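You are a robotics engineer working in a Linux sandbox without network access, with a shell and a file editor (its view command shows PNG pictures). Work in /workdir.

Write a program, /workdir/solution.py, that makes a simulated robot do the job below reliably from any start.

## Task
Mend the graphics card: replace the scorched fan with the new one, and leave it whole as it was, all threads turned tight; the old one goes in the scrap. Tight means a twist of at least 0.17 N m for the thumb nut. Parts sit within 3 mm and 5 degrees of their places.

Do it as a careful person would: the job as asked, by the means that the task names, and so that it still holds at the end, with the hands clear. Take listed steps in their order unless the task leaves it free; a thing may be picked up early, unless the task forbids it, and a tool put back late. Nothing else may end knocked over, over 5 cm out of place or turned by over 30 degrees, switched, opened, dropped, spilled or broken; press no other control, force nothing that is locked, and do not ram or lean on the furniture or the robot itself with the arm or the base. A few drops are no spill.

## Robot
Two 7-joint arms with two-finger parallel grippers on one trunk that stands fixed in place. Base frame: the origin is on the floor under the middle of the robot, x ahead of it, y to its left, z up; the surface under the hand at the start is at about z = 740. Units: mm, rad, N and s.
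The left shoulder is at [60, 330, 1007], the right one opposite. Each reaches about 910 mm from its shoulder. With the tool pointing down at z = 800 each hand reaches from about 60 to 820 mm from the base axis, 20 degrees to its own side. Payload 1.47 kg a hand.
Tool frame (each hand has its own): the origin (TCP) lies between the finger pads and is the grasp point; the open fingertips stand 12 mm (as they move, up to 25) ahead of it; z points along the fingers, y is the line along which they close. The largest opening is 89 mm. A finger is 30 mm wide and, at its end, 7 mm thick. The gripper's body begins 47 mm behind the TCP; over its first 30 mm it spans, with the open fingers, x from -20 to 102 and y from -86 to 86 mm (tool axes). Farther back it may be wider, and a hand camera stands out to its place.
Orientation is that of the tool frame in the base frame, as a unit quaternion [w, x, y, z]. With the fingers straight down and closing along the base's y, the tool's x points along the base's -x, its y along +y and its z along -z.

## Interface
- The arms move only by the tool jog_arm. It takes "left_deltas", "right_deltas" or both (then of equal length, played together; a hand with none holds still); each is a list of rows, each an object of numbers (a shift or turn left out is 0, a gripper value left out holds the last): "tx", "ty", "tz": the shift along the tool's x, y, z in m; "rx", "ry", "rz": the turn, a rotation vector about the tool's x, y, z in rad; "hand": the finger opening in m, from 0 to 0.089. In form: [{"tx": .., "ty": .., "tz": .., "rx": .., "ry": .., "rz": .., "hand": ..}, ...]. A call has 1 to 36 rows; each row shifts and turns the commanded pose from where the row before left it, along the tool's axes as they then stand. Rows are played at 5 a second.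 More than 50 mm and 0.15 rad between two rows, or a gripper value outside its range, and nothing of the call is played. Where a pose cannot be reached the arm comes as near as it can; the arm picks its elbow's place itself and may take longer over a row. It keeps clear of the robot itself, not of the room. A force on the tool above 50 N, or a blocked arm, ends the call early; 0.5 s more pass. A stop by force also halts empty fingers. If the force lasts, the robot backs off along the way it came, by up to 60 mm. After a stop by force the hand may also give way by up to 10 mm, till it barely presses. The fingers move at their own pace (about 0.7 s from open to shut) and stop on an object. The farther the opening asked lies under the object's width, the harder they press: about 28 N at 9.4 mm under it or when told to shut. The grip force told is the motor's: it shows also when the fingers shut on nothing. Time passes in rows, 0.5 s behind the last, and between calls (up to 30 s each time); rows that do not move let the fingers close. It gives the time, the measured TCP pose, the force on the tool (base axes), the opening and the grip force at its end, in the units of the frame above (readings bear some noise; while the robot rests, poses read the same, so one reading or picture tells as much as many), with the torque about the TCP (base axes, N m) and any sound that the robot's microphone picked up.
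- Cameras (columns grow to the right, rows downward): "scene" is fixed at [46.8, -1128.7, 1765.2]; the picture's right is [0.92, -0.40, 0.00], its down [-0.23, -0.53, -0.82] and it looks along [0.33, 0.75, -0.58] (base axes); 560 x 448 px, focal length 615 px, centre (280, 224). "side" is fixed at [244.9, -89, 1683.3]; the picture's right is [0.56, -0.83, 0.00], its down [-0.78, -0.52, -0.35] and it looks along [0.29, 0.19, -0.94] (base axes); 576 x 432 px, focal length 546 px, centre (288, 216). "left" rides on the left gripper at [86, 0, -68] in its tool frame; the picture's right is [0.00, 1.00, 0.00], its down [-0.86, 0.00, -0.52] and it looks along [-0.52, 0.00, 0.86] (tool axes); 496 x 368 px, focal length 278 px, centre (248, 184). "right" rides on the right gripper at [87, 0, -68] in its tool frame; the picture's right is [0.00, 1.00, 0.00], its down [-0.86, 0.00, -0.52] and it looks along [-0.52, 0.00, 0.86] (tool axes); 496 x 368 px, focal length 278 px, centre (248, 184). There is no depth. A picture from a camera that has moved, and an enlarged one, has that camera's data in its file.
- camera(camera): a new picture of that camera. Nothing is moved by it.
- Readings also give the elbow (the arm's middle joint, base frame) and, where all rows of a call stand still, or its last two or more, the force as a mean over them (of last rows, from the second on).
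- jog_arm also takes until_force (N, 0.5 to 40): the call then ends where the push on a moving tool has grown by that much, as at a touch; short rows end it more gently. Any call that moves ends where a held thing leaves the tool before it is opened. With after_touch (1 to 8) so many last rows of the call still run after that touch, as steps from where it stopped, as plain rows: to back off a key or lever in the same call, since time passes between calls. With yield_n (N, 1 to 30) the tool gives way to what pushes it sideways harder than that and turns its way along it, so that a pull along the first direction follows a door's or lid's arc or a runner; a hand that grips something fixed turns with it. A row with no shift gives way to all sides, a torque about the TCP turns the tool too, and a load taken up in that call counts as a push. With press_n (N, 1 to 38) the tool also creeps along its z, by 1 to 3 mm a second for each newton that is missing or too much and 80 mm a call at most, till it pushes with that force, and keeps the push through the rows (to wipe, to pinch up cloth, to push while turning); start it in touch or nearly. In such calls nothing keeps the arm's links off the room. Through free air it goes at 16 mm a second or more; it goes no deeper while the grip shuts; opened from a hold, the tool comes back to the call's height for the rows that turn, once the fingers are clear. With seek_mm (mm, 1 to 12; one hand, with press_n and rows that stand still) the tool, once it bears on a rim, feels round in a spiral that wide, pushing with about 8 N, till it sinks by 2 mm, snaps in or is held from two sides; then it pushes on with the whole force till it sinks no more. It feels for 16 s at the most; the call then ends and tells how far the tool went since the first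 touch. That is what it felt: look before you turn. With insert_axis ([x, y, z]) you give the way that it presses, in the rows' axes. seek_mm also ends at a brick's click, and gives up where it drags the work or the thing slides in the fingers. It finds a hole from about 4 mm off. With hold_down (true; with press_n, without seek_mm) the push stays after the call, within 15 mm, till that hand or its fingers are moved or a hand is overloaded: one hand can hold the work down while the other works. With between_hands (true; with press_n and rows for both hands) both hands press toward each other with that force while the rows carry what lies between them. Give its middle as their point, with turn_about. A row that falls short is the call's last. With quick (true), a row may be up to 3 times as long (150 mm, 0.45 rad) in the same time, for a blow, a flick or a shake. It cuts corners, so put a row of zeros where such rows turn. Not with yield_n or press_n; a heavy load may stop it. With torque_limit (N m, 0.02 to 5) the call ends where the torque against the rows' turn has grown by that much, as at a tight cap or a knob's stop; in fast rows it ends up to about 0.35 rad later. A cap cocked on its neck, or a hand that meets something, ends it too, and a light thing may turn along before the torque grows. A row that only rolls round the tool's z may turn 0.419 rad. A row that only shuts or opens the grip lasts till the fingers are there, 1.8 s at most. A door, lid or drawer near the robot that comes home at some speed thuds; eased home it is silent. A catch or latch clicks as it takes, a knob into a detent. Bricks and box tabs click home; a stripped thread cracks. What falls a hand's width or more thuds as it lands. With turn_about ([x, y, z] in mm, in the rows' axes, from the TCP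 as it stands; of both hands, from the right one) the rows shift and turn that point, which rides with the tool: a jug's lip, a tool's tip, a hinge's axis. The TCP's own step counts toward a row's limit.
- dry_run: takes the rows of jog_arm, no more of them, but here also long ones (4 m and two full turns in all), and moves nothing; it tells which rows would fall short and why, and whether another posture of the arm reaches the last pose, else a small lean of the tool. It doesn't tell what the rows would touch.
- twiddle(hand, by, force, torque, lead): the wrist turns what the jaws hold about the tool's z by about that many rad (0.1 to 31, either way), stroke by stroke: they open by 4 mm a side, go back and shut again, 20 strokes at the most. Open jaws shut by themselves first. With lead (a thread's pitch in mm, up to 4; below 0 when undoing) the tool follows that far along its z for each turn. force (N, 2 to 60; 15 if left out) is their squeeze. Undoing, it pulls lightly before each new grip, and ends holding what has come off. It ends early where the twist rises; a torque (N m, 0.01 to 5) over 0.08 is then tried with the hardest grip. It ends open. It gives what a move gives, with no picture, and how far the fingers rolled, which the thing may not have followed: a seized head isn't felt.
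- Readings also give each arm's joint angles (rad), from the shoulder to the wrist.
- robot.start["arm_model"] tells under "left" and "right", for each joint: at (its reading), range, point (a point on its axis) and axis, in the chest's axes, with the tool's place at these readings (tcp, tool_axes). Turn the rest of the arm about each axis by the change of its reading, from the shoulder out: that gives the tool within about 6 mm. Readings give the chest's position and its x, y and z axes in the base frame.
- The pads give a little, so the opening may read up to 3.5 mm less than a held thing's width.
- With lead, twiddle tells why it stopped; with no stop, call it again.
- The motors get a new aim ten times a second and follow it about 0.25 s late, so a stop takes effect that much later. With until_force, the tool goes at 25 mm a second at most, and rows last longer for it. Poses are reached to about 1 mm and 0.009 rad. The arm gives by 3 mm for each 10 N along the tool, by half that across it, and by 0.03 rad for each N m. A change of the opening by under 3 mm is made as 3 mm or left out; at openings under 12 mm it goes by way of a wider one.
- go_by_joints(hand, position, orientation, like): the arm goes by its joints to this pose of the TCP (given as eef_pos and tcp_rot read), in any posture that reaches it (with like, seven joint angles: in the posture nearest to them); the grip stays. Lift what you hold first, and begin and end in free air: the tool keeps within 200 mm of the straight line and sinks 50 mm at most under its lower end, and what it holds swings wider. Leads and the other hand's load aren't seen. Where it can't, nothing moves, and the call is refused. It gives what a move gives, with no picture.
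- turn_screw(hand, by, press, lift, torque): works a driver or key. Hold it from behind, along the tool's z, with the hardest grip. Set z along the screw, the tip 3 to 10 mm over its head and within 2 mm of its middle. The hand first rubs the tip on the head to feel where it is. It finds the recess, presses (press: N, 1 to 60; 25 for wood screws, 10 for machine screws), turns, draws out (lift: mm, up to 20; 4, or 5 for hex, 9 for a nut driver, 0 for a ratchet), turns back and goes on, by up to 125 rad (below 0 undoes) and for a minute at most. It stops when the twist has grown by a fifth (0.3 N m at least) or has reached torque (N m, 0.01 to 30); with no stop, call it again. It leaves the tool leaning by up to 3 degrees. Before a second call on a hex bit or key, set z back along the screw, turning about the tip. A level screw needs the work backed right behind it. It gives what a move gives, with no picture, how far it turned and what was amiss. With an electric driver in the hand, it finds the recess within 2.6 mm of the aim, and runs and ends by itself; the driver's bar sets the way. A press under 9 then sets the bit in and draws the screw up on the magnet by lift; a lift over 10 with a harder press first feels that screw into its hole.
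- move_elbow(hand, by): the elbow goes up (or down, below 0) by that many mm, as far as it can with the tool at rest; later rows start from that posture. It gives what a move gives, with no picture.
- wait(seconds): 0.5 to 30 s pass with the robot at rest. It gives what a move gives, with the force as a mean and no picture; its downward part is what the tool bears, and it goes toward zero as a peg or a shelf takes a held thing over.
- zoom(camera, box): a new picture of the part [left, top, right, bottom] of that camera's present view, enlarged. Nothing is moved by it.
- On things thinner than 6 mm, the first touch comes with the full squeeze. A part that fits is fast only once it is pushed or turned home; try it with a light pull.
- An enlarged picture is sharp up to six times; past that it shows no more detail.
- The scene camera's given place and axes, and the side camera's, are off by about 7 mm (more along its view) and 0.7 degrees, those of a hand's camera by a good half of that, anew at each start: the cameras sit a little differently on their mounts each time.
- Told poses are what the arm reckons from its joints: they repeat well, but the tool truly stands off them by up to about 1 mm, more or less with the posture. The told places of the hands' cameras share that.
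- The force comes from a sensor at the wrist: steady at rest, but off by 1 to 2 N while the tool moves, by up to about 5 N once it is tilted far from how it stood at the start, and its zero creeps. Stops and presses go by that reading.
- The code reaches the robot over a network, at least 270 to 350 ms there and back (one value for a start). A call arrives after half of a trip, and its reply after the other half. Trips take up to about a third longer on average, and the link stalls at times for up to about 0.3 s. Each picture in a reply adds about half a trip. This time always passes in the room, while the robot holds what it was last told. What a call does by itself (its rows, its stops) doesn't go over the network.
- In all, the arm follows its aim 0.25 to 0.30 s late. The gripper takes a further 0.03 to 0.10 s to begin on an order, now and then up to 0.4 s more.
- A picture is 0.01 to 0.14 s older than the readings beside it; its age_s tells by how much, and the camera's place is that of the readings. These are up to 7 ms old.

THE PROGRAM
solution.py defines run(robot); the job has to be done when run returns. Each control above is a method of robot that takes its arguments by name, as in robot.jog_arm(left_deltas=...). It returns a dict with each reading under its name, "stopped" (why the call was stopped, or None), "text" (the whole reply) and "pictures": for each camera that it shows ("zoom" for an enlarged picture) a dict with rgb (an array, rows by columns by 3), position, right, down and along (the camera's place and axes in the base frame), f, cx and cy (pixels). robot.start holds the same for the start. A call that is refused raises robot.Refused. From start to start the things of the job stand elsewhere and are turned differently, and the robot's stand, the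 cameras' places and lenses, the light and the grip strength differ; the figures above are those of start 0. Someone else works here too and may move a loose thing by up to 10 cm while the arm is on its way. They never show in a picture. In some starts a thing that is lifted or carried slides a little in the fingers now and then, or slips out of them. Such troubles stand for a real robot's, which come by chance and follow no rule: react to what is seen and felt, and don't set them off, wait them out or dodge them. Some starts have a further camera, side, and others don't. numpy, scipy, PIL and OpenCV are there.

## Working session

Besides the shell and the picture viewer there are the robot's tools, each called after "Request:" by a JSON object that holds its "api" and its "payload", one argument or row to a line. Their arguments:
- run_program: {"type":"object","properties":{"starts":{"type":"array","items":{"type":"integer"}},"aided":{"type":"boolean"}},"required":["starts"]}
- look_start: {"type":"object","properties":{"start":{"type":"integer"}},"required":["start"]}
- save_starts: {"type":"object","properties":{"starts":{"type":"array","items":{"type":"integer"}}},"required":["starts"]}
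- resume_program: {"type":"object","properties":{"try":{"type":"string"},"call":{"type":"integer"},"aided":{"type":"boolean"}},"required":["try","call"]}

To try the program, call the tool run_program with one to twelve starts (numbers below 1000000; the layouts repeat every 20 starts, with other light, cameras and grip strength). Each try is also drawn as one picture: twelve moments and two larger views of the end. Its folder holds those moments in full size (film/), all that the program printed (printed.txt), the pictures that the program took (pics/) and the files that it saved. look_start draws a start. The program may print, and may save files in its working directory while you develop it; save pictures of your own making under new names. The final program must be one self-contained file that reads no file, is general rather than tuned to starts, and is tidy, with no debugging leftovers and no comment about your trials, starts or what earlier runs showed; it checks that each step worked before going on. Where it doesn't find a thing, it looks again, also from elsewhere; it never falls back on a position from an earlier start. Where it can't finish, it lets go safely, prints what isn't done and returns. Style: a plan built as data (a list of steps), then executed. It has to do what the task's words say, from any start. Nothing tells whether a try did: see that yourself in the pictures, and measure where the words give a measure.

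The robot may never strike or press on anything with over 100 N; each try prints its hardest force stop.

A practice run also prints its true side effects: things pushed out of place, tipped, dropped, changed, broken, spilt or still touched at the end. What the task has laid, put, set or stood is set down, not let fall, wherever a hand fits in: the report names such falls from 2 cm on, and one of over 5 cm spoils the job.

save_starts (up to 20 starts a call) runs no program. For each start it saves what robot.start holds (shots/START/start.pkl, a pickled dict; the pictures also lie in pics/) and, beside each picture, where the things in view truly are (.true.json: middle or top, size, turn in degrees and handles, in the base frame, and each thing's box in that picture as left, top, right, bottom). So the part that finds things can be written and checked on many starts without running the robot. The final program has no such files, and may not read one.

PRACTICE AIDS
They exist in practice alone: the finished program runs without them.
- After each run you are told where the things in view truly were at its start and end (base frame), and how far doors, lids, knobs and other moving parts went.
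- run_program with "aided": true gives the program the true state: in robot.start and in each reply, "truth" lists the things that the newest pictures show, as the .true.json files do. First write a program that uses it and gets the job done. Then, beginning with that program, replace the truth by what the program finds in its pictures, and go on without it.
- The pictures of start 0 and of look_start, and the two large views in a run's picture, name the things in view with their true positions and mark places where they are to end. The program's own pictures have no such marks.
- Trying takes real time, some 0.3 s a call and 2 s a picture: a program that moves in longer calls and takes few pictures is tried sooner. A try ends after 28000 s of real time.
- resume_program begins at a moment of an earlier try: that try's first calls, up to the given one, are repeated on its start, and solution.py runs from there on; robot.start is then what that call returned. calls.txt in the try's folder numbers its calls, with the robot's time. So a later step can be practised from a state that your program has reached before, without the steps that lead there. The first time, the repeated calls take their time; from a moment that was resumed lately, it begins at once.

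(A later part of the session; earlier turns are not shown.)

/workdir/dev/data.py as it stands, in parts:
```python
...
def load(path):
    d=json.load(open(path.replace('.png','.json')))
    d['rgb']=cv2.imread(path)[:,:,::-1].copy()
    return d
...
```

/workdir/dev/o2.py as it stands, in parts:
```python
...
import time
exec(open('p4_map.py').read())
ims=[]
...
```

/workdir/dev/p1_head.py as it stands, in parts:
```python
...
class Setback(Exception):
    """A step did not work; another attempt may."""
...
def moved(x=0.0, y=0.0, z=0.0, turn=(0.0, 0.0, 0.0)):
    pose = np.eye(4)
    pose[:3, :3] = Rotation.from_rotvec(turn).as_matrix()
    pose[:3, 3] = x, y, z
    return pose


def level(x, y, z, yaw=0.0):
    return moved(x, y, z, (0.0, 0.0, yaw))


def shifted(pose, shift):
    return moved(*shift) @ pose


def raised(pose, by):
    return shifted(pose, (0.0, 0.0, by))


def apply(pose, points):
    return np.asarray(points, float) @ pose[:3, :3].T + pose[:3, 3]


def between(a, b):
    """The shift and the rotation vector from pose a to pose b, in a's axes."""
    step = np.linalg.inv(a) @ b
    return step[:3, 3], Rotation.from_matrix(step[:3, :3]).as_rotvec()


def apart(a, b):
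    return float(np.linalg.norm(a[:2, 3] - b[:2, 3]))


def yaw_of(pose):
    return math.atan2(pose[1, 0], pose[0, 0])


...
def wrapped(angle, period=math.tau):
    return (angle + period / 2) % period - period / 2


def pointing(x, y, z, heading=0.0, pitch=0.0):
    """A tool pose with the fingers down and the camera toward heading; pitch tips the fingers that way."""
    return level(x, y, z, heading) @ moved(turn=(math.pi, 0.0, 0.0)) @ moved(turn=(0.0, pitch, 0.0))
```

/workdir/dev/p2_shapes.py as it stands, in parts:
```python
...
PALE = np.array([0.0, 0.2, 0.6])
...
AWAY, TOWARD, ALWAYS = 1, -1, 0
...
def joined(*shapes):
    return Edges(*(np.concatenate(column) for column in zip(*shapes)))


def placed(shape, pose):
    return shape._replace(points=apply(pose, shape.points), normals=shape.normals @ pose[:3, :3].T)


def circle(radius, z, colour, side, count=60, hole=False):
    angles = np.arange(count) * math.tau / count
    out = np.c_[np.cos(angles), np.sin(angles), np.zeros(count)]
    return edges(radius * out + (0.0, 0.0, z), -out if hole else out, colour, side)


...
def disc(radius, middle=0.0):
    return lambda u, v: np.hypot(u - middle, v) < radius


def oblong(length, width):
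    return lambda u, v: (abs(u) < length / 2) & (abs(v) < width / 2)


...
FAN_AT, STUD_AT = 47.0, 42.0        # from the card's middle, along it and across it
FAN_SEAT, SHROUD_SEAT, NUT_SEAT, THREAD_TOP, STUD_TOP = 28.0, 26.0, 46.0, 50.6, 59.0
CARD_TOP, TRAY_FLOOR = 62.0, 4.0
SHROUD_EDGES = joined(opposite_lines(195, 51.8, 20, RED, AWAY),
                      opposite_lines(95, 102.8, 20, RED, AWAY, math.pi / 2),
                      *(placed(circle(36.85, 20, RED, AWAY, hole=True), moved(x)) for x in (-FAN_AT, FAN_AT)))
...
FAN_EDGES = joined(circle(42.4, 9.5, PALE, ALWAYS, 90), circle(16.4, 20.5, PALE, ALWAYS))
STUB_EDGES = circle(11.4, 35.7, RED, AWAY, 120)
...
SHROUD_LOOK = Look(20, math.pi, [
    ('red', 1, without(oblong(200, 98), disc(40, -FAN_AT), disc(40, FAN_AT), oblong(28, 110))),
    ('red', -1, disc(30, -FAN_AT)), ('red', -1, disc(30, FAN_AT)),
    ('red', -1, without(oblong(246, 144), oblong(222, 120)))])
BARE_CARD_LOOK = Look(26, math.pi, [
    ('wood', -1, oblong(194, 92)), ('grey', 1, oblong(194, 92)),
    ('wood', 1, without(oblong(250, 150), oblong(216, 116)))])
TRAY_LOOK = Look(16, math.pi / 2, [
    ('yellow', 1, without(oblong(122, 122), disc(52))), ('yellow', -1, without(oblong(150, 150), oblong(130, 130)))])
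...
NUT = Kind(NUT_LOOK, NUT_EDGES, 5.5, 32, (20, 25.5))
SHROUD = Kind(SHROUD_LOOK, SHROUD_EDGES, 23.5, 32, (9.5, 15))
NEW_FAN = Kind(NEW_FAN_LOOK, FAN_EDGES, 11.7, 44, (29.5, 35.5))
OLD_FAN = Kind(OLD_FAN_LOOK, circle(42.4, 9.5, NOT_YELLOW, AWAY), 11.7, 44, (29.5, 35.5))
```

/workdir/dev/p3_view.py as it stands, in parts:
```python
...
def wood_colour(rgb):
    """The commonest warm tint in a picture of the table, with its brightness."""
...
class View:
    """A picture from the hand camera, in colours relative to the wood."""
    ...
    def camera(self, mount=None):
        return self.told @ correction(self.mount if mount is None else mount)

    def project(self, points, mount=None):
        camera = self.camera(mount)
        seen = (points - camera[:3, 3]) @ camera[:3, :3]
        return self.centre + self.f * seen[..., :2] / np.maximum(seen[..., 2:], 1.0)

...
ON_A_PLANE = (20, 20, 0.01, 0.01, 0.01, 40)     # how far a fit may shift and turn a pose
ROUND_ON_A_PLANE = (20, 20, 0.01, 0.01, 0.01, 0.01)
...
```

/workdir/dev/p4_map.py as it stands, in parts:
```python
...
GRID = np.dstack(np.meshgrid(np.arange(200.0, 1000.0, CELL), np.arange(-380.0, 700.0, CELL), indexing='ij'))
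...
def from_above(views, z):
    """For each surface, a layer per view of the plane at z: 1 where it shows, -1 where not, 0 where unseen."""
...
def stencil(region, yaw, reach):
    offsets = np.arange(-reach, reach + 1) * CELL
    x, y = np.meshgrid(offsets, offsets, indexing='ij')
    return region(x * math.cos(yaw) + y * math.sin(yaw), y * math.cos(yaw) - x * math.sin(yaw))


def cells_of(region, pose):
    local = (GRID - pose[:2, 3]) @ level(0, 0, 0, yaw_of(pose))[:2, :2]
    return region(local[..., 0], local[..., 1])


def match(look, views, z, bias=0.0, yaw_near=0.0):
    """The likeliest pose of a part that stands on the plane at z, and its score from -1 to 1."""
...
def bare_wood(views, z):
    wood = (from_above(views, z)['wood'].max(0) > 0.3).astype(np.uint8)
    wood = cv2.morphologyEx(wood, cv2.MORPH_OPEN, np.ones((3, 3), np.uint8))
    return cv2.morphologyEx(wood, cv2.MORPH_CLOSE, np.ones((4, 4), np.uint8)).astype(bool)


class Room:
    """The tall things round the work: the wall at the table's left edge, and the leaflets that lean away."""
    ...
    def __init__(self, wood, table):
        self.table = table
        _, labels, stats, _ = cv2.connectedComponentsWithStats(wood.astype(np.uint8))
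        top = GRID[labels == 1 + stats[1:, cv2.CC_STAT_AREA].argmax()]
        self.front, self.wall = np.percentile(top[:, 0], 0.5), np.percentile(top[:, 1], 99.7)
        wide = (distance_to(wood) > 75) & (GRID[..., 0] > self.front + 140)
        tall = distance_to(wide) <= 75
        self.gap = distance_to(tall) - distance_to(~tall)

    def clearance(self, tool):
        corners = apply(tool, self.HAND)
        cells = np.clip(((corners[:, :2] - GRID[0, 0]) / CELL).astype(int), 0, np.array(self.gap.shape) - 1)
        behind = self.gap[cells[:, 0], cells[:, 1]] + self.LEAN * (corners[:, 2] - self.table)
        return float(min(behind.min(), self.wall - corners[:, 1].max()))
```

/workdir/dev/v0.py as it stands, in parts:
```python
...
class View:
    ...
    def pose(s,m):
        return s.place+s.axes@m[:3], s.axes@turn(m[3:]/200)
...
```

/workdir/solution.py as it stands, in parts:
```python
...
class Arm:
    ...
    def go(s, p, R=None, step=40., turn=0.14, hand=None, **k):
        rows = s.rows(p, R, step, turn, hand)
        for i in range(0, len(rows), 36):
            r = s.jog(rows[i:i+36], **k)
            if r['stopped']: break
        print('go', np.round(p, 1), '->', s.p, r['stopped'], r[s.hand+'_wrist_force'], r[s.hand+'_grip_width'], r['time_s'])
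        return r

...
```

View /workdir/t.png

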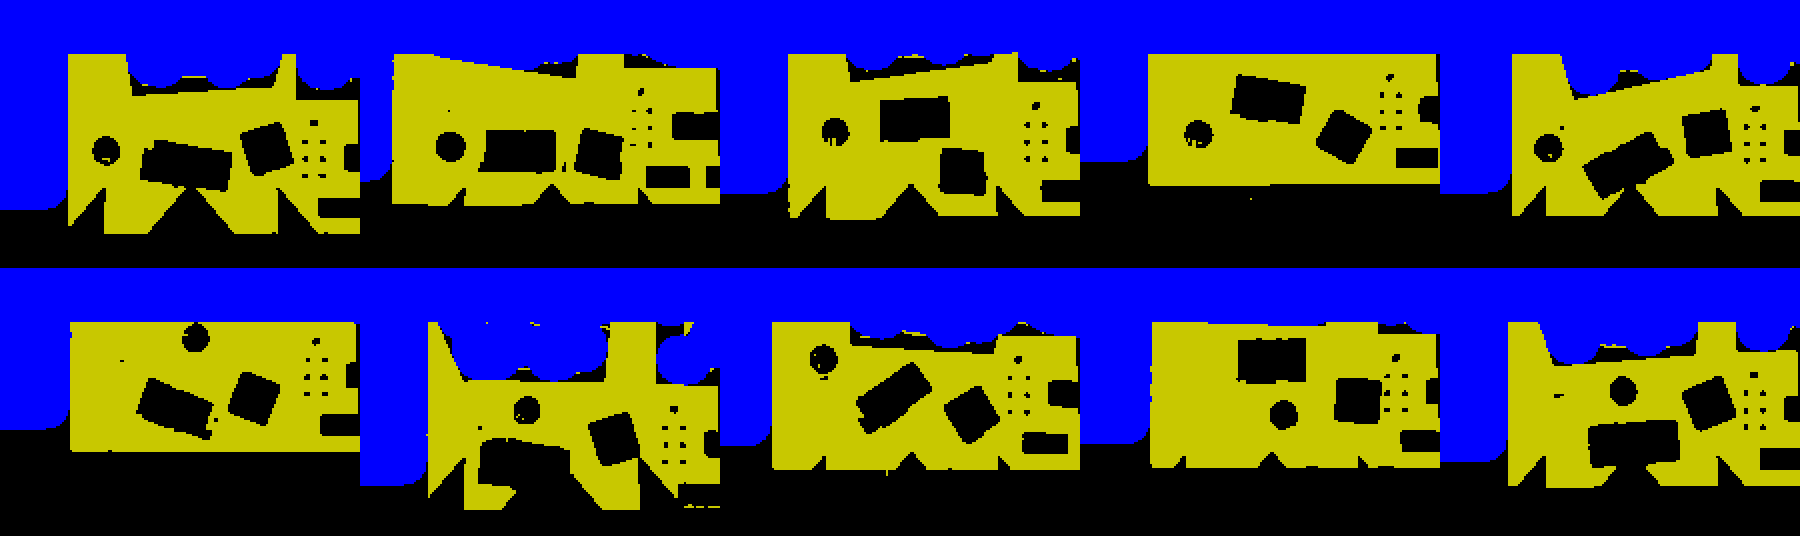

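```bash
cd /workdir/dev && python3 - <<'E'
s=open('p4_map.py').read()
s=s.replace('''    return cv2.morphologyEx(wood, cv2.MORPH_CLOSE, np.ones((4, 4), np.uint8)).astype(bool)
''','''    wood = cv2.morphologyEx(wood, cv2.MORPH_CLOSE, np.ones((5, 5), np.uint8))
    count, labels, stats, _ = cv2.connectedComponentsWithStats(wood)
    if count < 2:
        raise Setback('the table is not in view')
    return labels == 1 + stats[1:, cv2.CC_STAT_AREA].argmax()
''')
s=s.replace('''        _, labels, stats, _ = cv2.connectedComponentsWithStats(wood.astype(np.uint8))
        top = GRID[labels == 1 + stats[1:, cv2.CC_STAT_AREA].argmax()]
        self.front, self.wall = np.percentile(top[:, 0], 0.5), np.percentile(top[:, 1], 99.7)
''','''        self.front, self.wall = np.percentile(GRID[wood][:, 0], 0.5), np.percentile(GRID[wood][:, 1], 99.7)
''')
open('p4_map.py','w').write(s)
E
cat > p5_arm.py <<'E'
# ---------------------------------------------------------------- the arm

TIP = 24.5      # the fingertips, ahead of the TCP


def pose_in(reply, hand):
    w, x, y, z = reply[hand + '_tcp_rot']
    return moved(*reply[hand + '_eef_pos'], turn=Rotation.from_quat([x, y, z, w]).as_rotvec())


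def blend(a, b, share):
    shift, turn = between(a, b)
    return a @ moved(*(share * shift), turn=share * turn)


def rows_between(a, b, pace):
    """Rows for a straight move at pace mm a row."""
    shift, turn = between(a, b)
    count = max(1, math.ceil(np.linalg.norm(shift) / pace), math.ceil(np.linalg.norm(turn) / 0.14))
    steps = [between(blend(a, b, k / count), blend(a, b, (k + 1) / count)) for k in range(count)]
    return [dict(zip(('tx', 'ty', 'tz', 'rx', 'ry', 'rz'), map(float, (*(s / 1000), *t)))) for s, t in steps]


def grip_row(opening):
    return {'hand': opening / 1000}


class Arm:
    """The left arm. `aim` is the pose it was told, from which rows count; `at` is the pose it reads."""
    ELBOW_LEAN = 0.45       # the elbow is kept leaning in, away from the wall
    POSTURES = {1: (1.4, 0.45, -1.0, 2.2, 0.4, 0.8, 0.0), -1: (-1.0, -0.5, 1.0, 2.2, 0.4, 0.8, 0.0)}

    def __init__(self, robot):
        self.robot = robot
        self.model = {key: np.array(value) for key, value in robot.start['arm_model']['left'].items()}
        self.chest = np.array(robot.start['chest position'], float)
        points = self.model['point']
        self.shoulder = points[0] + self.chest
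        tool_axis = self.model['tool_axes'][2]
        self.hand_length = float((self.model['tcp'] - points[5]) @ tool_axis)
        self.reach = (np.linalg.norm(points[3] - points[1]) + np.linalg.norm(points[5] - points[3])
                      + np.linalg.norm(np.cross(points[6] - points[5], tool_axis)))
        self.note(robot.start)
        self.aim = self.at

    def note(self, reply):
        self.reply = reply
        self.at = pose_in(reply, 'left')
        self.width = reply['left_grip_width']
        self.joints = np.array(reply['left_joint angles'])
        return reply

    def call(self, control, **arguments):
        try:
            return self.note(getattr(self.robot, control)(**arguments))
        except self.robot.Refused as refusal:
            raise Setback(f'{control} was refused: {refusal}') from refusal

    def spare_reach(self, tool):
        return float(self.reach - np.linalg.norm(apply(tool, (0, 0, -self.hand_length)) - self.shoulder))

    def forward(self, joints):
        """The tool's pose and the elbow's axis at these joint angles."""
        chain, axes = moved(*self.chest), []
        for point, axis, change in zip(self.model['point'], self.model['axis'], joints - self.model['at']):
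            axes.append(chain[:3, :3] @ axis)
            joint = moved(turn=axis * change)
            joint[:3, 3] = point - joint[:3, :3] @ point
            chain = chain @ joint
        tool = moved(*self.model['tcp'])
        tool[:3, :3] = self.model['tool_axes'].T
        return chain @ tool, axes[3]

    def solve(self, goal, branch):
        seed = np.array(self.POSTURES[branch])
        low, high = self.model['range'].T + [[0.05], [-0.05]]
        low[1], high[1] = (0.1, high[1]) if branch > 0 else (low[1], -0.1)

        def misses(joints):
            tool, elbow_axis = self.forward(joints)
            shift, turn = between(goal, tool)
            return np.r_[shift, 200 * turn, 20 * (elbow_axis[2] - self.ELBOW_LEAN), 0.1 * (joints - seed)]

        return least_squares(misses, seed, bounds=(low, high), max_nfev=60).x

    def fly(self, goal, floor=None, branch=1):
        """Goes by the joints, in shorter hops where the TCP would sink under floor."""
        joints = self.solve(goal, branch)
        if floor is not None and apart(self.aim, goal) > 40 and any(
                self.forward(self.joints + share * (joints - self.joints))[0][2, 3] < floor for share in (0.3, 0.5, 0.7)):
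            self.fly(blend(self.aim, goal, 0.5), floor)
            self.fly(goal, floor)
            return
        x, y, z, w = Rotation.from_matrix(goal[:3, :3]).as_quat().tolist()
        reply = self.call('go_by_joints', hand='left', position=goal[:3, 3].tolist(),
                          orientation=[w, x, y, z], like=joints.tolist())
        self.aim = self.at if reply['stopped'] else goal
        if reply['stopped']:
            raise Setback(f"the arm was stopped: {reply['stopped']}")

    def play(self, rows, **options):
        """Plays rows; tells whether they were stopped."""
        for first in range(0, len(rows), 36):
            batch = rows[first:first + 36]
            stopped = self.call('jog_arm', left_deltas=batch, **options)['stopped']
            for row in batch:
                self.aim = self.aim @ moved(*(1000 * row.get(key, 0.0) for key in ('tx', 'ty', 'tz')),
                                            turn=[row.get(key, 0.0) for key in ('rx', 'ry', 'rz')])
            if stopped or np.linalg.norm(self.aim[:3, 3] - self.at[:3, 3]) > 6:
                self.aim = self.at
                return True
        return False

    def glide(self, goal, pace=25.0):
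        if self.play(rows_between(self.aim, goal, pace)):
            raise Setback(f"the arm did not get there: {self.reply['stopped']}")

    def feel(self, goal, pace, force=2.5):
        """Moves toward goal till it touches something; tells whether it did."""
        return self.play(rows_between(self.aim, goal, pace), until_force=force)

    def set_opening(self, opening):
        self.play([grip_row(opening), {}])

    def lift_force(self):
        return self.reply.get('left_mean force', self.reply['left_wrist_force'])[2]


E
cat > p6_job.py <<'E'
# ---------------------------------------------------------------- the job

TABLE = 740.0
OVERVIEWS = [(520, 260), (490, -10), (620, 140)]
FURTHER_OVERVIEWS = [(400, 100), (410, 330), (640, 330), (600, -130)]
CALIBRATION_VIEWS = [(0.0, 230, -10), (-1.3, 150, 20), (0.0, 112, 35), (1.3, 150, 20)]    # heading, height, back
STROKE = 0.52       # the fingers may turn a nut this far each way before they meet the shroud's grip
PROBES = [(0, 0), (1, 0), (-1, 0), (0, 1), (0, -1), (2, 0), (-2, 0), (1, 1), (-1, -1), (1, -1), (-1, 1)]
TIGHT = 0.25        # N m


class Part:
    """A part of the card. `place` is 'card', 'table', 'hand', 'tray' or 'lost'."""

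    def __init__(self, name, kind, seat, place):
        self.name, self.kind, self.seat, self.place = name, kind, seat, place
        self.at = None


class Job:
    def __init__(self, robot):
        self.robot, self.arm = robot, Arm(robot)
        self.table, self.mount = TABLE, np.zeros(6)
        self.wood = self.room = self.free = self.card = self.tray = self.held = self.hold = None
        self.parts = {part.name: part for part in (
            Part('near nut', NUT, moved(0, -STUD_AT, NUT_SEAT), 'card'),
            Part('far nut', NUT, moved(0, STUD_AT, NUT_SEAT), 'card'),
            Part('shroud', SHROUD, moved(0, 0, SHROUD_SEAT), 'card'),
            Part('old fan', OLD_FAN, moved(-FAN_AT, 0, FAN_SEAT), 'card'),
            Part('new fan', NEW_FAN, moved(-FAN_AT, 0, FAN_SEAT), 'table'))}

    # ------------------------------------------------------------ moving about

    def travel(self, goal):
        """Goes to goal with the fingertips, and what they hold, above the card on the way."""
        hang = TIP + 5 + (self.held.kind.tips if self.held else 5)
        height = self.table + CARD_TOP + hang
        if self.arm.aim[2, 3] < height - 1:
            self.arm.glide(raised(self.arm.aim, height - self.arm.aim[2, 3]), 10)
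        self.arm.fly(raised(goal, max(0.0, height - goal[2, 3])), floor=height - 3)
        if goal[2, 3] < height:
            self.arm.glide(goal, 10)

    def hover(self, tool, up, back):
        """Goes above a working pose and a little back from it, so that the camera sees it steeply."""
        heading = yaw_of(tool)
        self.travel(shifted(tool, (-back * math.cos(heading), -back * math.sin(heading), up)))

    def unease(self, tool):
        """Zero where the hand has room and reach to spare, more where it has not."""
        return max(0.0, 20 - self.room.clearance(tool)) + 2 * max(0.0, 20 - self.arm.spare_reach(tool))

    @staticmethod
    def grasp(kind, at, heading, pitch=0.0):
        """The tool's pose for holding a part."""
        behind = min(8.0, 30 * pitch)
        z = at[2, 3] + kind.tips + (15 - behind) * math.sin(pitch)
        return pointing(at[0, 3], at[1, 3], z, heading, pitch) @ moved(behind, 0, -TIP)

    def best_heading(self, kind, at, pitch=0.0):
        """The easiest way to turn the hand for a round part, and what it costs."""
        away = math.atan2(at[1, 3] - self.arm.shoulder[1], at[0, 3] - self.arm.shoulder[0])
        return min((self.unease(self.grasp(kind, at, away + turn, pitch)) + 4 * abs(turn - 0.1), away + turn)
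                   for turn in np.arange(-1.9, 1.95, 0.2))[::-1]

    def best_pitch(self, kind, *places):
        """The least lean of the hand with which it gets to a round part in all these places."""
        return min((sum(self.best_heading(kind, at, pitch)[1] for at in places) + 40 * pitch, pitch)
                   for pitch in np.arange(0.0, 0.46, 0.05))[1]

    def across(self, at):
        """The heading at which the fingers close along the card or the shroud."""
        return wrapped(yaw_of(at) + math.pi / 2)

    # ------------------------------------------------------------ looking

    def view(self):
        picture = self.arm.call('camera', camera='left')['pictures']['left']
        if self.wood is None:
            self.wood = wood_colour(np.asarray(picture['rgb'], np.float32))
        return View(picture, self.arm.at, self.arm.width, self.wood, self.mount)

    def close_view(self, point, size):
        """An enlarged picture of size mm round a point."""
        whole = self.last_view
        middle = whole.project(point) + 0.5
        half = whole.f * size / 2 / np.linalg.norm(point - whole.camera()[:3, 3])
        box = [int(round(v)) for v in (*(middle - half), *(middle + half))]
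        picture = self.arm.call('zoom', camera='left', box=box)['pictures']['zoom']
        return View(picture, self.arm.at, self.arm.width, self.wood, self.mount)

    def overview(self, places):
        views = []
        for x, y in places:
            self.travel(pointing(x, y, self.table + 320, 0.0, 0.5))
            views.append(self.view())
        return views

    def on_card(self, name):
        return self.parts[name].place == 'card'

    def spot_card(self, views):
        if self.on_card('shroud'):
            bias = 0.0
            at, score = match(SHROUD_LOOK, views, self.table + SHROUD_SEAT, bias, self.card_yaw())
        else:
            at, score = match(BARE_CARD_LOOK, views, self.table, 0.0, self.card_yaw())
        if score < 0.6:
            return False
        known, self.card = self.card, level(at[0, 3], at[1, 3], self.table, yaw_of(at))
        if known is None:
            brown = from_above(views, self.table + FAN_SEAT + 10)['brown'].sum(0)
            left, right = (brown[cells_of(disc(34, x), self.card)].mean() for x in (-FAN_AT, FAN_AT))
            self.card = self.card @ level(0, 0, 0, 0.0 if left > right else math.pi)
        return True

    def card_yaw(self):
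        return 0.0 if self.card is None else yaw_of(self.card)

    def spot_tray(self, views):
        at, score = match(TRAY_LOOK, views, self.table)
        if score > 0.6:
            self.tray = at
        return score > 0.6

    def spot_part(self, part, views):
        bias = -1.0 * cells_of(oblong(200, 100), self.card)
        for other in self.parts.values():
            if other is not part and other.kind is part.kind and other.place == 'table':
                bias -= cells_of(disc(15), other.at)
        if part.at is not None:
            bias -= np.linalg.norm(GRID - part.at[:2, 3], axis=2) / 1500
        at, score = match(part.kind.look, views, self.table, bias, 0.0 if part.at is None else yaw_of(part.at))
        if score > 0.55:
            part.at, part.place = at, 'table'
        return score > 0.55

    def survey(self):
        """Looks over the table for everything that the job needs, from more places if something is missing."""
        self.arm.set_opening(0)
        views = []
        for places in (OVERVIEWS, FURTHER_OVERVIEWS):
            views += self.overview(places)
            missing = [] if self.spot_card(views) else ['card']
            missing += [] if self.spot_tray(views) else ['tray']
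            if 'card' not in missing:
                missing += [part.name for part in self.parts.values()
                            if part.place in ('table', 'lost') and not self.spot_part(part, views)]
            if not missing:
                break
        else:
            raise Setback('not found: ' + ', '.join(missing))
        self.free = bare_wood(views, self.table)
        if self.room is None:
            self.room = Room(self.free, self.table)

    def card_edges(self):
        if self.on_card('shroud'):
            return placed(SHROUD_EDGES, moved(z=SHROUD_SEAT))
        good_fan = placed(FAN_EDGES, moved(FAN_AT, 0, FAN_SEAT))
        if self.on_card('old fan'):
            return joined(good_fan, placed(circle(16.4, 20.5, PALE, ALWAYS), moved(-FAN_AT, 0, FAN_SEAT)))
        if self.on_card('new fan'):
            hub = circle(16.4, 20.5, PALE, ALWAYS)
            return joined(*(placed(hub, moved(x, 0, FAN_SEAT)) for x in (-FAN_AT, FAN_AT)))
        return joined(good_fan, placed(STUB_EDGES, moved(-FAN_AT)))

    def measure(self, what, shape, view, guess, freedom, reach=6.0, support=0.5):
        found = fit(shape, [view], guess, freedom, reach)
        LOG('measure', what, np.round(found.pose[:3, 3], 2), round(math.degrees(yaw_of(found.pose)), 2), 'd', np.round(found.pose[:3, 3] - guess[:3, 3], 2), round(found.support, 2), found.count)
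        if found.support < support or found.count < 12:
            raise Setback(f'the {what} is not where it was')
        return found.pose

    def measure_card(self, view):
        self.card = self.measure('card', self.card_edges(), view, self.card, ON_A_PLANE)

    def measure_part(self, part, view, guess, reach=6.0):
        freedom = ON_A_PLANE if part.kind is SHROUD else ROUND_ON_A_PLANE
        return self.measure(part.name, part.kind.edges, view, guess, freedom, reach)

    # ------------------------------------------------------------ handling

    def take(self, part, at, tool):
        """Closes the fingers on a part, and notes how it lies in them."""
        self.arm.glide(raised(tool, 24), 12)
        if self.arm.feel(tool, 4, 4) and self.arm.at[2, 3] > tool[2, 3] + 2.5:
            raise Setback(f'the fingers met something on the way to the {part.name}')
        self.arm.set_opening(0)
        self.check_width(part)
        if part.place == 'table':
            at = self.measure_part(part, self.view(), at)
        self.held, self.hold = part, np.linalg.inv(self.arm.at) @ at
        LOG('hold', part.name, np.round(self.hold[:3, 3], 2), self.arm.width)
        part.place = 'hand'

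    def check_width(self, part):
        least, most = part.kind.width
        if not least < self.arm.width < most:
            raise Setback(f'the {part.name} is not in the fingers')

    def pick_up(self, part, pitch=0.0):
        def grasp():
            heading = self.across(part.at) if part.kind is SHROUD else self.best_heading(part.kind, part.at, pitch)[0]
            return self.grasp(part.kind, part.at, heading, pitch)

        self.arm.set_opening(part.kind.opening)
        self.hover(grasp(), 70, 30)
        part.at = self.measure_part(part, self.view(), part.at, 10)
        self.take(part, part.at, grasp())

    def lift_off(self, by):
        """Draws the held part straight up."""
        if self.arm.feel(raised(self.arm.aim, by), 2.5, 6):
            raise Setback(f'the {self.held.name} does not come off')
        self.check_width(self.held)

    def tool_for(self, at, heading=None):
        """The tool's pose that brings the held part to a pose; a round part may be turned to suit the heading."""
        tool = at @ np.linalg.inv(self.hold)
        if heading is None:
            return tool
        return at @ level(0, 0, 0, heading - yaw_of(tool)) @ np.linalg.inv(self.hold)

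    def let_go(self, place):
        part = self.held
        part.at, part.place = self.arm.at @ self.hold, place
        self.held = None
        self.arm.set_opening(part.kind.opening)

    def set_down(self, tool, place):
        """Lowers the held part till it stands, and lets go."""
        self.travel(raised(tool, 12))
        self.check_width(self.held)
        touched = self.arm.feel(raised(tool, -5), 1.2)
        if touched and self.arm.at[2, 3] > tool[2, 3] + 4:
            touched = self.arm.feel(raised(tool, -5), 1.2)
        LOG('set down', self.held.name, touched, round(self.arm.at[2, 3] - tool[2, 3], 2))
        if not touched or self.arm.at[2, 3] > tool[2, 3] + 6:
            raise Setback(f'the {self.held.name} did not come to stand')
        self.let_go(place)

    def free_spot(self, kind, near, keep_clear=None):
        """The nearest place on bare table where a nut or the shroud can be laid and taken up again."""
        free = self.free & ~cells_of(oblong(225, 130), self.card) & ~cells_of(oblong(135, 135), self.tray)
        outlines = {id(NUT): disc(25), id(SHROUD): oblong(210, 108), id(NEW_FAN): disc(46), id(OLD_FAN): disc(46)}
        for part in self.parts.values():
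            if part.place == 'table':
                free &= ~cells_of(outlines[id(part.kind)], part.at)
        if keep_clear is not None:
            free &= ~cells_of(oblong(220, 118), keep_clear)
        best = (np.inf, None)
        for margin in (18, 8):
            region = oblong(206 + 2 * margin, 104 + 2 * margin) if kind is SHROUD else disc(26 + margin)
            for heading in np.arange(-1.6, 1.65, 0.2) if kind is SHROUD else (-0.3,):
                shape = stencil(region, heading - math.pi / 2, 75).astype(np.float32)
                fits = cv2.filter2D(free.astype(np.float32), -1, shape, borderType=cv2.BORDER_CONSTANT) > shape.sum() - 0.5
                spots = GRID[::4, ::4][fits[::4, ::4]]
                costs = np.linalg.norm(spots - near[:2, 3], axis=1) + np.maximum(0, self.room.front + 80 - spots[:, 0])
                costs += 10 * (18 - margin) + (30 * abs(heading - self.across(self.card)) if kind is SHROUD else 0)
                for index in np.argsort(costs):
                    if costs[index] >= best[0]:
                        break
                    at = level(*spots[index], self.table, heading - math.pi / 2)
                    cost = costs[index] + 10 * self.unease(self.grasp(kind, at, heading))
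                    if cost < best[0]:
                        best = cost, at
        if best[1] is None:
            raise Setback('there is no room on the table')
        return best[1]

    def seat(self, at, heading, depth, spacing, pace):
        """Lowers the held part over its pin till it lies at `at`; on the pin's top it stands `depth` higher."""
        tool = self.tool_for(at, heading)
        for x, y in PROBES:
            goal = shifted(tool, apply(level(0, 0, 0, yaw_of(tool)), (x * spacing, y * spacing, 0)))
            self.arm.glide(raised(goal, depth + 3), 6)
            self.check_width(self.held)
            touched = self.arm.feel(raised(goal, -3), pace)
            short = self.arm.at[2, 3] - goal[2, 3]
            LOG('probe', self.held.name, (x, y), touched, round(short, 2), np.round(self.arm.at[:2, 3] - goal[:2, 3], 2), self.arm.reply['left_wrist_force'])
            if short < 0.3 * depth:
                if not touched:
                    raise Setback(f'there is nothing under the {self.held.name}')
                return
            self.arm.glide(raised(self.arm.aim, depth + 3 - short), 4)
        raise Setback(f'the {self.held.name} does not go on')

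    def touch_top(self, at, heading):
        """How far above the expected height the shut fingertips meet a flat top."""
        tool = pointing(at[0, 3], at[1, 3], at[2, 3] + TIP, heading)
        self.travel(raised(tool, 15))
        self.arm.set_opening(0)
        if not self.arm.feel(raised(tool, -12), 1.0):
            raise Setback('the fingertips met nothing')
        LOG('touch', round(self.arm.at[2, 3] - tool[2, 3], 2), self.arm.reply['left_wrist_force'])
        return self.arm.at[2, 3] - tool[2, 3]

    # ------------------------------------------------------------ threads

    def straddle(self, stud, way):
        """Brings the open fingers down round a nut on its stud, at the start of a stroke (way 1 tightens)."""
        tool = pointing(stud[0, 3], stud[1, 3], self.table + NUT_SEAT + TIP + (6.5 if way > 0 else 8.5),
                        self.across(self.card) + way * STROKE)
        if self.arm.aim[2, 3] > tool[2, 3] + 12:
            self.arm.glide(raised(tool, 20), 12)
            if self.arm.feel(tool, 4, 4):
                raise Setback('the fingers met something on the way to the nut')
        else:
            self.arm.glide(tool, 4)

    @staticmethod
    def stroke(way, push=0.0):
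        """Rows that grip and turn the nut, and rows that let go and turn back."""
        turn = way * 2 * STROKE / 3
        return ([grip_row(0)] + [{'rz': turn, 'tz': push / 3000}] * 3 + [{}],
                [grip_row(30)] + [{'rz': -turn, 'tz': -push / 3000}] * 3 + [{}])

    def spin(self, way, strokes, push=0.0):
        forth, back = self.stroke(way, push)
        for _ in range(strokes // 3):
            if self.arm.play((forth + back) * 3):
                raise Setback('the fingers were stopped at the nut')

    def on_thread(self, nut):
        """Pulls lightly at the gripped nut; tells whether the thread holds it."""
        self.check_width(nut)
        self.arm.play([{}] * 3)
        before = self.arm.lift_force()
        self.arm.play([{'tz': -0.002}, {}, {}, {}, {}])
        pull = before - self.arm.lift_force()
        LOG('pull', round(pull, 2), self.arm.width, np.round(self.arm.at[:3, 3] - self.arm.aim[:3, 3], 2))
        self.arm.play([{'tz': 0.002}])
        return pull > 1.2

    # ------------------------------------------------------------ the steps

    def park_idle_arm(self):
        start = pose_in(self.arm.reply, 'right')
        rows = rows_between(start, shifted(start, np.array([380, -330, self.table + 310]) - start[:3, 3]), 40)
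        if self.arm.call('jog_arm', right_deltas=rows)['stopped']:
            raise Setback('the right arm was stopped')

    def find_card(self):
        self.arm.set_opening(0)
        self.arm.fly(pointing(*OVERVIEWS[0], self.table + 320, 0.0, 0.5), branch=1 if self.arm.joints[1] > 0 else -1)
        views = [self.view()]
        for place in OVERVIEWS[1:] + FURTHER_OVERVIEWS:
            views += self.overview([place])
            if self.spot_card(views):
                return
        raise Setback('the card was not found')

    def calibrate(self):
        """Finds the hand camera's true place from views of the shroud, and the table's height by touch."""
        views = []
        for heading, height, back in CALIBRATION_VIEWS:
            self.hover(pointing(*self.card[:3, 3], heading - 0.3), height, back)
            views.append(self.view())
        if not self.spot_card(views[-1:]):
            raise Setback('the card is not where it was')
        for touched in (False, True):
            found = fit(self.card_edges(), views, self.card, ON_A_PLANE, 12, (5, 5, 8, 3, 3, 3))
            LOG('calib', np.round(found.mount, 2), np.round(found.pose[:3, 3], 2), round(found.support, 2))
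            if found.support < 0.6:
                raise Setback('the views of the card do not agree')
            self.card = found.pose
            if not touched:
                higher = self.touch_top(raised(self.card, CARD_TOP), self.across(self.card))
                self.card, self.table = raised(self.card, higher), self.table + higher
        self.mount = found.mount

    def take_off_nut(self, name):
        nut = self.parts[name]
        spot = self.free_spot(NUT, self.card @ nut.seat, self.free_spot(SHROUD, self.card))
        self.arm.set_opening(30)
        self.hover(self.grasp(NUT, self.card @ nut.seat, self.across(self.card)), 35, 25)
        view = self.view()
        self.measure_card(view)
        stud = self.measure_part(nut, view, self.card @ nut.seat, 3)
        self.straddle(stud, -1)
        self.spin(-1, 36)
        forth, back = self.stroke(-1)
        for _ in range(6):
            self.arm.play(forth)
            if not self.on_thread(nut):
                break
            self.arm.play(back)
            self.spin(-1, 3)
        else:
            raise Setback(f'the {name} does not come loose')
        self.held, nut.place = nut, 'hand'
        self.hold = np.linalg.inv(self.arm.at) @ raised(stud, THREAD_TOP - NUT_SEAT)
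        self.lift_off(13)
        self.set_down(self.tool_for(spot, self.best_heading(NUT, spot)[0]), 'table')

    def take_off_shroud(self):
        shroud = self.parts['shroud']
        self.arm.set_opening(SHROUD.opening)
        self.hover(self.grasp(SHROUD, self.card @ shroud.seat, self.across(self.card)), 60, 20)
        self.measure_card(self.view())
        spot = self.free_spot(SHROUD, self.card)
        at = self.card @ shroud.seat
        self.take(shroud, at, self.grasp(SHROUD, at, self.across(self.card)))
        self.lift_off(36)
        self.set_down(self.tool_for(spot), 'table')

    def scrap_old_fan(self):
        fan = self.parts['old fan']
        pitch = self.best_pitch(OLD_FAN, self.card @ fan.seat, self.tray)
        heading = self.best_heading(OLD_FAN, self.card @ fan.seat, pitch)[0]
        self.arm.set_opening(OLD_FAN.opening)
        self.hover(self.grasp(OLD_FAN, self.card @ moved(0, 0, FAN_SEAT), self.across(self.card)), 70, 20)
        self.measure_card(self.view())
        at = self.card @ fan.seat
        tool = self.grasp(OLD_FAN, at, heading, pitch)
        self.hover(tool, 40, 0)
        self.take(fan, at, tool)
        self.lift_off(14)
        heading = self.best_heading(OLD_FAN, self.tray, pitch)[0]
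        self.hover(self.tool_for(raised(self.tray, TRAY_FLOOR), heading), 65, 50)
        seen = self.tray
        if not self.spot_tray([self.view()]):
            LOG('tray not seen')
        LOG('tray', np.round(self.tray[:3, 3] - seen[:3, 3]))
        self.set_down(self.tool_for(raised(self.tray, TRAY_FLOOR), heading), 'tray')

    def fit_new_fan(self):
        fan = self.parts['new fan']
        pitch = self.best_pitch(NEW_FAN, fan.at, self.card @ fan.seat)
        self.pick_up(fan, pitch)
        heading = self.best_heading(NEW_FAN, self.card @ fan.seat, pitch)[0]
        self.hover(self.tool_for(self.card @ fan.seat, heading), 40, 45)
        view = self.view()
        self.measure_part(fan, view, self.arm.at @ self.hold)
        self.measure_card(view)
        stub = self.measure('stub', STUB_EDGES, view, self.card @ moved(-FAN_AT), ROUND_ON_A_PLANE, 2)
        self.travel(raised(self.tool_for(raised(stub, FAN_SEAT), heading), 20))
        self.seat(raised(stub, FAN_SEAT), heading, 9, 0.9, 0.8)
        self.let_go('card')

    def refit_shroud(self):
        shroud = self.parts['shroud']
        self.pick_up(shroud)
        self.hover(self.tool_for(self.card @ shroud.seat), 42, 20)
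        view = self.view()
        self.measure_part(shroud, view, self.arm.at @ self.hold)
        self.measure_card(view)
        self.arm.glide(raised(self.tool_for(self.card @ shroud.seat), 40), 10)
        self.seat(self.card @ shroud.seat, None, 16.5, 1.4, 1.0)
        self.let_go('card')

    def refit_nut(self, name):
        nut = self.parts[name]
        self.pick_up(nut)
        heading = self.across(self.card) + STROKE
        self.hover(self.tool_for(self.card @ nut.seat, heading), 28, 25)
        view = self.last_view = self.view()
        self.measure_part(nut, view, self.arm.at @ self.hold)
        self.measure_card(view)
        stud = self.card @ nut.seat
        self.close_view(raised(stud, 7)[:3, 3], 40)
        self.arm.glide(raised(self.tool_for(stud, heading), 24), 10)
        self.seat(raised(stud, THREAD_TOP - NUT_SEAT), heading, 8.3, 0.8, 0.6)
        stud = raised(self.arm.at @ self.hold, NUT_SEAT - THREAD_TOP)
        self.let_go('card')
        self.straddle(stud, 1)
        self.spin(1, 6, 0.6)
        forth, back = self.stroke(1)
        self.arm.play(forth)
        if not self.on_thread(nut):
            raise Setback(f'the {name} did not take the thread')
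        self.arm.play(back)
        self.spin(1, 21)
        for count in range(20):
            start = self.arm.aim
            stopped = self.arm.play(forth, torque_limit=0.1)
            LOG('run down', count, stopped, self.arm.reply['stopped'], self.arm.reply['left_ft_torque'])
            if stopped:
                break
            self.arm.play(back)
        self.arm.set_opening(30)
        self.arm.glide(start @ moved(turn=(0, 0, STROKE - 0.35)))
        reply = self.arm.call('twiddle', hand='left', by=0.7, lead=0.8, torque=TIGHT)
        LOG('twiddle', reply['stopped'], reply['text'][-300:])
        self.arm.aim = self.arm.at
        self.touch_top(raised(stud, 16), self.across(self.card))

    def withdraw(self):
        self.travel(pointing(*OVERVIEWS[0], self.table + 320, 0.0, 0.5))
        self.view()


E
cat > p7_plan.py <<'E'
# ---------------------------------------------------------------- the plan

Step = namedtuple('Step', 'what action arguments', defaults=((),))
PLAN = [
    Step('move the idle arm out of the way', Job.park_idle_arm),
    Step('find the card', Job.find_card),
    Step('find where the hand camera sits', Job.calibrate),
    Step('find the new fan, the scrap tray and free table', Job.survey),
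    Step('take off the near thumb nut', Job.take_off_nut, ('near nut',)),
    Step('take off the far thumb nut', Job.take_off_nut, ('far nut',)),
    Step('take off the shroud', Job.take_off_shroud),
    Step('put the scorched fan in the scrap', Job.scrap_old_fan),
    Step('fit the new fan', Job.fit_new_fan),
    Step('put the shroud back', Job.refit_shroud),
    Step('screw the near thumb nut tight', Job.refit_nut, ('near nut',)),
    Step('screw the far thumb nut tight', Job.refit_nut, ('far nut',)),
    Step('take the hand away', Job.withdraw),
]


def run(robot):
    job = Job(robot)
    for step in PLAN:
        LOG('STEP', step.what)
        try:
            step.action(job, *step.arguments)
        except Setback as setback:
            print('Not done:', step.what, '-', setback)
            return
    print('done')
E
cat > dbg.py <<'E'


# ---------------------------------------------------------------- development logging
import pickle
_LINES = []
_STATE = {'n': 0, 't': 0.0}
def LOG(*a):
    _LINES.append(f"   [{_STATE['n']} {_STATE['t']:.0f}s] " + ' '.join(str(x) for x in a))
_call = Arm.call
_VIEWS = []
def _logged(self, control, **k):
    r = _call(self, control, **k)
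    _STATE['n'] += 1; _STATE['t'] = r['time_s']
    rows = k.get('left_deltas', [])
    opts = {a: b for a, b in k.items() if a in ('until_force', 'torque_limit', 'by', 'torque')}
    _, ax = self.forward(self.joints)
    house = r['left_elbow'][1] + 130 * ax[1]
    extra = [l for l in r['text'].split('\n') if l and not l.startswith(('left', 'right', 'chest', 'time_s', 'hardest', 'stops so', 'stopped', 'truth', 'picture'))]
    _LINES.append(f"{_STATE['n']} {r['time_s']:.1f} {control} {len(rows)} {opts} p={r['left_eef_pos']} h={math.degrees(yaw_of(self.at)):.1f} w={r['left_grip_width']} f={r['left_wrist_force']} q={np.round(self.joints, 2).tolist()} house={house:.0f} {r['stopped'] or ''} {' '.join(extra)[:200] if control not in ('camera', 'zoom') else ''}")
    if control in ('camera', 'zoom') and r.get('truth'):
        _LINES.append('      truth ' + '; '.join(f"{t['name']} {t.get('centre', t.get('top'))} {t.get('yaw')} {t.get('tilt', '')}" for t in r['truth'] if t['name'] in ('thumb nut', 'graphics card', 'fan', 'scorched fan', 'fan shroud', 'scrap tray')))
    return r
Arm.call = _logged
_vinit = View.__init__
def _vlog(self, picture, tool, opening, wood, mount):
    _vinit(self, picture, tool, opening, wood, mount)
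    _VIEWS.append(dict(n=_STATE['n'], picture=dict(picture, rgb=cv2.imencode('.png', np.asarray(picture['rgb']))[1]), tool=tool, opening=opening, wood=wood, mount=mount))
    self.n = _STATE['n']
View.__init__ = _vlog
_FITS = []
_fit = fit
def fit(shape, views, pose, freedom, reach=6.0, mount_freedom=None):
    f = _fit(shape, views, pose, freedom, reach, mount_freedom)
    _FITS.append(dict(n=[v.n for v in views], shape=tuple(shape), guess=pose, freedom=freedom, reach=reach, result=tuple(f)))
    return f
_JOBS = []
_STATES = {}
_jinit = Job.__init__
def _jlog(self, robot):
    _jinit(self, robot); _JOBS.append(self)
Job.__init__ = _jlog
def _snapshot(job):
    d = {k: v for k, v in job.__dict__.items() if k not in ('robot', 'arm', 'parts', 'held', 'room', 'last_view')}
    d['parts'] = {n: {k: v for k, v in p.__dict__.items() if k != 'kind'} for n, p in job.parts.items()}
    d['room'] = job.room and job.room.__dict__
    d['aim'] = job.arm.aim
    return pickle.dumps(d)
def _wrap(i, step):
    def action(job, *a):
        _STATES[_STATE['n']] = (i, _snapshot(job))
        return step.action(job, *a)
    return step._replace(action=action)
PLAN[:] = [_wrap(i, s) for i, s in enumerate(PLAN)]
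_run = run
def run(robot):
    try:
        _run(robot)
    except Exception:
        import traceback; LOG(traceback.format_exc()); print(traceback.format_exc()[-900:])
    finally:
        open('log.txt', 'w').write('\n'.join(_LINES) + '\n')
        import zlib
        open('dump.bin', 'wb').write(zlib.compress(pickle.dumps(dict(views=_VIEWS, fits=_FITS, states=_STATES)), 1))
E
cat > build.py <<'E'
import sys,re,zlib,pickle,base64
parts=['p1_head.py','p2_shapes.py','p3_view.py','p4_map.py','p5_arm.py','p6_job.py','p7_plan.py']
def source(): return ''.join(open('/workdir/dev/'+f).read() for f in parts)
if __name__=='__main__':
    s=source()
    if sys.argv[1:2]==['final']:
        s=''.join(l for l in s.splitlines(True) if not l.strip().startswith('LOG('))
    else:
        s+=open('/workdir/dev/dbg.py').read()
        if len(sys.argv)>2:   # resume: run folder, call number
            st=pickle.loads(zlib.decompress(open(f'/workdir/runs/{sys.argv[1]}/dump.bin','rb').read()))['states']
            n=int(sys.argv[2]); i,blob=st[n]
            s+=f'''
import zlib, base64
_D = pickle.loads(zlib.decompress(base64.b64decode({base64.b64encode(zlib.compress(blob))!r})))
_STATE['n'] = {n}
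del PLAN[:{i}]
{"del PLAN[%s:]"%sys.argv[3] if len(sys.argv)>3 else ""}
def _jres(self, robot):
    _jlog(self, robot)
    for k, v in _D.items():
        if k == 'parts':
            for n, p in v.items(): self.parts[n].__dict__.update(p)
        elif k == 'room':
            self.room = v and Room.__new__(Room)
            if v: self.room.__dict__.update(v)
        elif k == 'aim': self.arm.aim = v
        else: setattr(self, k, v)
Job.__init__ = _jres
'''
    open('/workdir/solution.py','w').write(s)
    compile(s,'solution.py','exec')
    print('built',len(s.splitlines()),'lines')
E
python3 build.py && cat > t1.py <<'E'
import sys,pickle,time; sys.path.insert(0,'/workdir')
from solution import *
class Rb: start=pickle.load(open('/workdir/shots/0/start.pkl','rb'))
a=Arm(Rb); print(a.reach,a.hand_length,a.shoulder)
np.set_printoptions(precision=2,suppress=True,linewidth=200)
for g in [pointing(520,260,1060,0,.5),pointing(490,-10,1060,0,.5),pointing(750,128,819,0),pointing(378,197,819,.5),pointing(330,300,770,0),pointing(330,50,770,0),pointing(566,420,776,0),pointing(689,-123,780,-.6,.3),pointing(500,130,890,-1.6),pointing(500,130,890,1.0),pointing(400,100,1060,0,.5),pointing(410,330,1060,0,.5),pointing(600,-130,1060,0,.5)]:
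    t=time.time(); q=a.solve(g,1); T,ax=a.forward(q); print(g[:3,3],q,np.linalg.norm(between(g,T)[0]).round(1),ax[2].round(2),round(a.spare_reach(g)),round(time.time()-t,2))
E
python3 t1.py
```

```text
built 1095 lines
724.8916494408952 246.78714000000002 [  60.1  329.9 1006.9]
[ 520.  260. 1060.] [ 2.31  0.64 -2.29  2.32  0.63  0.83 -0.3 ] 0.0 0.45 284 0.03
[ 490.  -10. 1060.] [ 2.33  0.48 -1.75  1.97  0.23  0.85  0.54] 0.0 0.45 191 0.02
[750. 128. 819.] [ 0.43  1.23 -0.5   0.59  0.48  1.39  0.16] 0.0 0.45 4 0.03
[378. 197. 819.] [ 2.27  0.48 -1.81  2.64  0.71  0.76  0.37] 0.0 0.45 375 0.03
[330. 300. 770.] [ 2.17  0.49 -1.84  2.88  0.92  0.6  -0.53] 0.0 0.45 453 0.04
[330.  50. 770.] [ 2.12  0.5  -1.24  2.49  0.83  0.66  0.2 ] 0.0 0.45 336 0.03
[566. 420. 776.] [ 0.63  0.64 -0.86  2.03  0.69  0.79 -0.64] 0.0 0.45 211 0.03
[ 689. -123.  780.] [ 0.85  1.21 -0.5   0.87  0.57  0.87 -0.19] 0.0 0.45 23 0.03
[500. 130. 890.] [ 1.65  0.48 -1.34  2.08  0.56  1.02 -1.58] 0.0 0.45 225 0.04
[500. 130. 890.] [ 1.65  0.48 -1.34  2.08  0.56  1.02  1.02] 0.0 0.45 225 0.02
[ 400.  100. 1060.] [ 2.98  0.75 -2.42  2.42  0.29  0.88  0.39] 0.0 0.45 307 0.04
[ 410.  330. 1060.] [ 2.35  1.04 -2.59  2.59  0.74  1.09 -0.59] 0.0 0.45 369 0.03
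[ 600. -130. 1060.] [ 1.28  0.69 -0.79  1.15  0.17  1.07  0.66] 0.0 0.45 45 0.02
```

Request:
{"api": "run_program", "payload": {
  "starts": [0],
  "aided": true
}}

```text
start 0: the program ran to its end; ended at 9 s after 4 calls; force stops 0; side effects: none; picture: runs/016_start0/film.png
truly, at the start (base frame, mm): graphics card middle [506.0, 137.0, 769.0], turned -100.0 degrees; fan shroud middle [508.0, 136.0, 784.0], turned -100.0 degrees; fan middle [545.0, 372.0, 750.0], turned 153.0 degrees; fan middle [499.0, 89.0, 778.0], turned -100.0 degrees; thumb nut middle [466.0, 143.0, 794.0], turned -100.0 degrees; thumb nut middle [549.0, 128.0, 794.0], turned -100.0 degrees; scorched fan middle [516.0, 182.0, 778.0], turned -100.0 degrees; scrap top [550.0, -98.0, 744.0], turned 108.0 degrees; scrap tray middle [550.0, -98.0, 750.0], turned -72.0 degrees; key switch middle [520.0, -215.0, 748.0], turned -90.0 degrees; key switch middle [570.0, -215.0, 748.0], turned -90.0 degrees; key switch middle [470.0, -215.0, 748.0], turned -90.0 degrees; gold knob middle [625.0, -240.0, 748.0], turned -90.0 degrees; key switch middle [520.0, -265.0, 748.0], turned -90.0 degrees; key switch middle [570.0, -265.0, 748.0], turned -90.0 degrees; key switch middle [470.0, -265.0, 748.0], turned -90.0 degrees
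truly, at the end (base frame, mm): graphics card middle [506.0, 137.0, 769.0], turned -100.0 degrees; fan shroud middle [508.0, 136.0, 784.0], turned -100.0 degrees; fan middle [545.0, 372.0, 750.0], turned 153.0 degrees; fan middle [499.0, 89.0, 778.0], turned -100.0 degrees; thumb nut middle [466.0, 143.0, 794.0], turned -100.0 degrees; thumb nut middle [549.0, 128.0, 794.0], turned -100.0 degrees; scorched fan middle [516.0, 182.0, 778.0], turned -100.0 degrees; scrap top [550.0, -98.0, 744.0], turned 108.0 degrees; keypad circuit board middle [380.0, -315.0, 763.0], turned -90.0 degrees; key switch middle [470.0, -265.0, 748.0], turned -90.0 degrees; switch plate middle [380.0, -485.0, 756.0], turned -90.0 degrees; key switch middle [470.0, -215.0, 748.0], turned -90.0 degrees; key switch middle [520.0, -265.0, 748.0], turned -90.0 degrees; macro pad case middle [523.0, -400.0, 750.0], turned -90.0 degrees; plate rest middle [380.0, -485.0, 747.0], turned -90.0 degrees; key switch middle [520.0, -215.0, 748.0], turned -90.0 degrees
^^^^^^^^^^^^^^^^^^
  File "solution.py", line 1083, in action
    return step.action(job, *a)
           ~~~~~~~~~~~^^^^^^^^^
  File "solution.py", line 856, in find_card
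    views = [self.view()]
             ~~~~~~~~~^^
  File "solution.py", line 587, in view
    picture = self.arm.call('camera', camera='left')['pictures']['left']
              ~~~~~~~~~~~~~^^^^^^^^^^^^^^^^^^^^^^^^^
  File "solution.py", line 1044, in _logged
    r = _call(self, control, **k)
  File "solution.py", line 436, in call
    return self.note(getattr(self.robot, control)(**arguments))
           ~~~~~~~~~^^^^^^^^^^^^^^^^^^^^^^^^^^^^^^^^^^^^^^^^^^^
  File "solution.py", line 429, in note
    self.at = pose_in(reply, 'left')
              ~~~~~~~^^^^^^^^^^^^^^^
  File "solution.py", line 388, in pose_in
    w, x, y, z = reply[hand + '_tcp_rot']
                 ~~~~~^^^^^^^^^^^^^^^^^^^
KeyError: 'left_tcp_rot'
```

```bash
cd /workdir/dev && wc -l p*.py | tail -8 && python3 - <<'E'
s=open('p5_arm.py').read()
s=s.replace('''            return self.note(getattr(self.robot, control)(**arguments))
        except self.robot.Refused as refusal:
            raise Setback(f'{control} was refused: {refusal}') from refusal
''','''            reply = getattr(self.robot, control)(**arguments)
        except self.robot.Refused as refusal:
            raise Setback(f'{control} was refused: {refusal}') from refusal
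        if 'left_eef_pos' in reply:
            self.note(reply)
        return reply
''').replace('''        self.joints = np.array(reply['left_joint angles'])
        return reply
''','''        self.joints = np.array(reply['left_joint angles'])
''')
open('p5_arm.py','w').write(s)
s=open('dbg.py').read()
s=s.replace('''    r = _call(self, control, **k)
    _STATE['n'] += 1; _STATE['t'] = r['time_s']
''','''    r0 = _call(self, control, **k)
    r = {**self.reply, 'stopped': None, **r0}
    _STATE['n'] += 1; _STATE['t'] = r['time_s']
''').replace('''    return r
Arm.call''','''    return r0
Arm.call''')
open('dbg.py','w').write(s)
E
python3 build.py
```

```text
   70 p1_head.py
   85 p2_shapes.py
  132 p3_view.py
   94 p4_map.py
  128 p5_arm.py
  493 p6_job.py
   30 p7_plan.py
 1032 total
built 1098 lines
```

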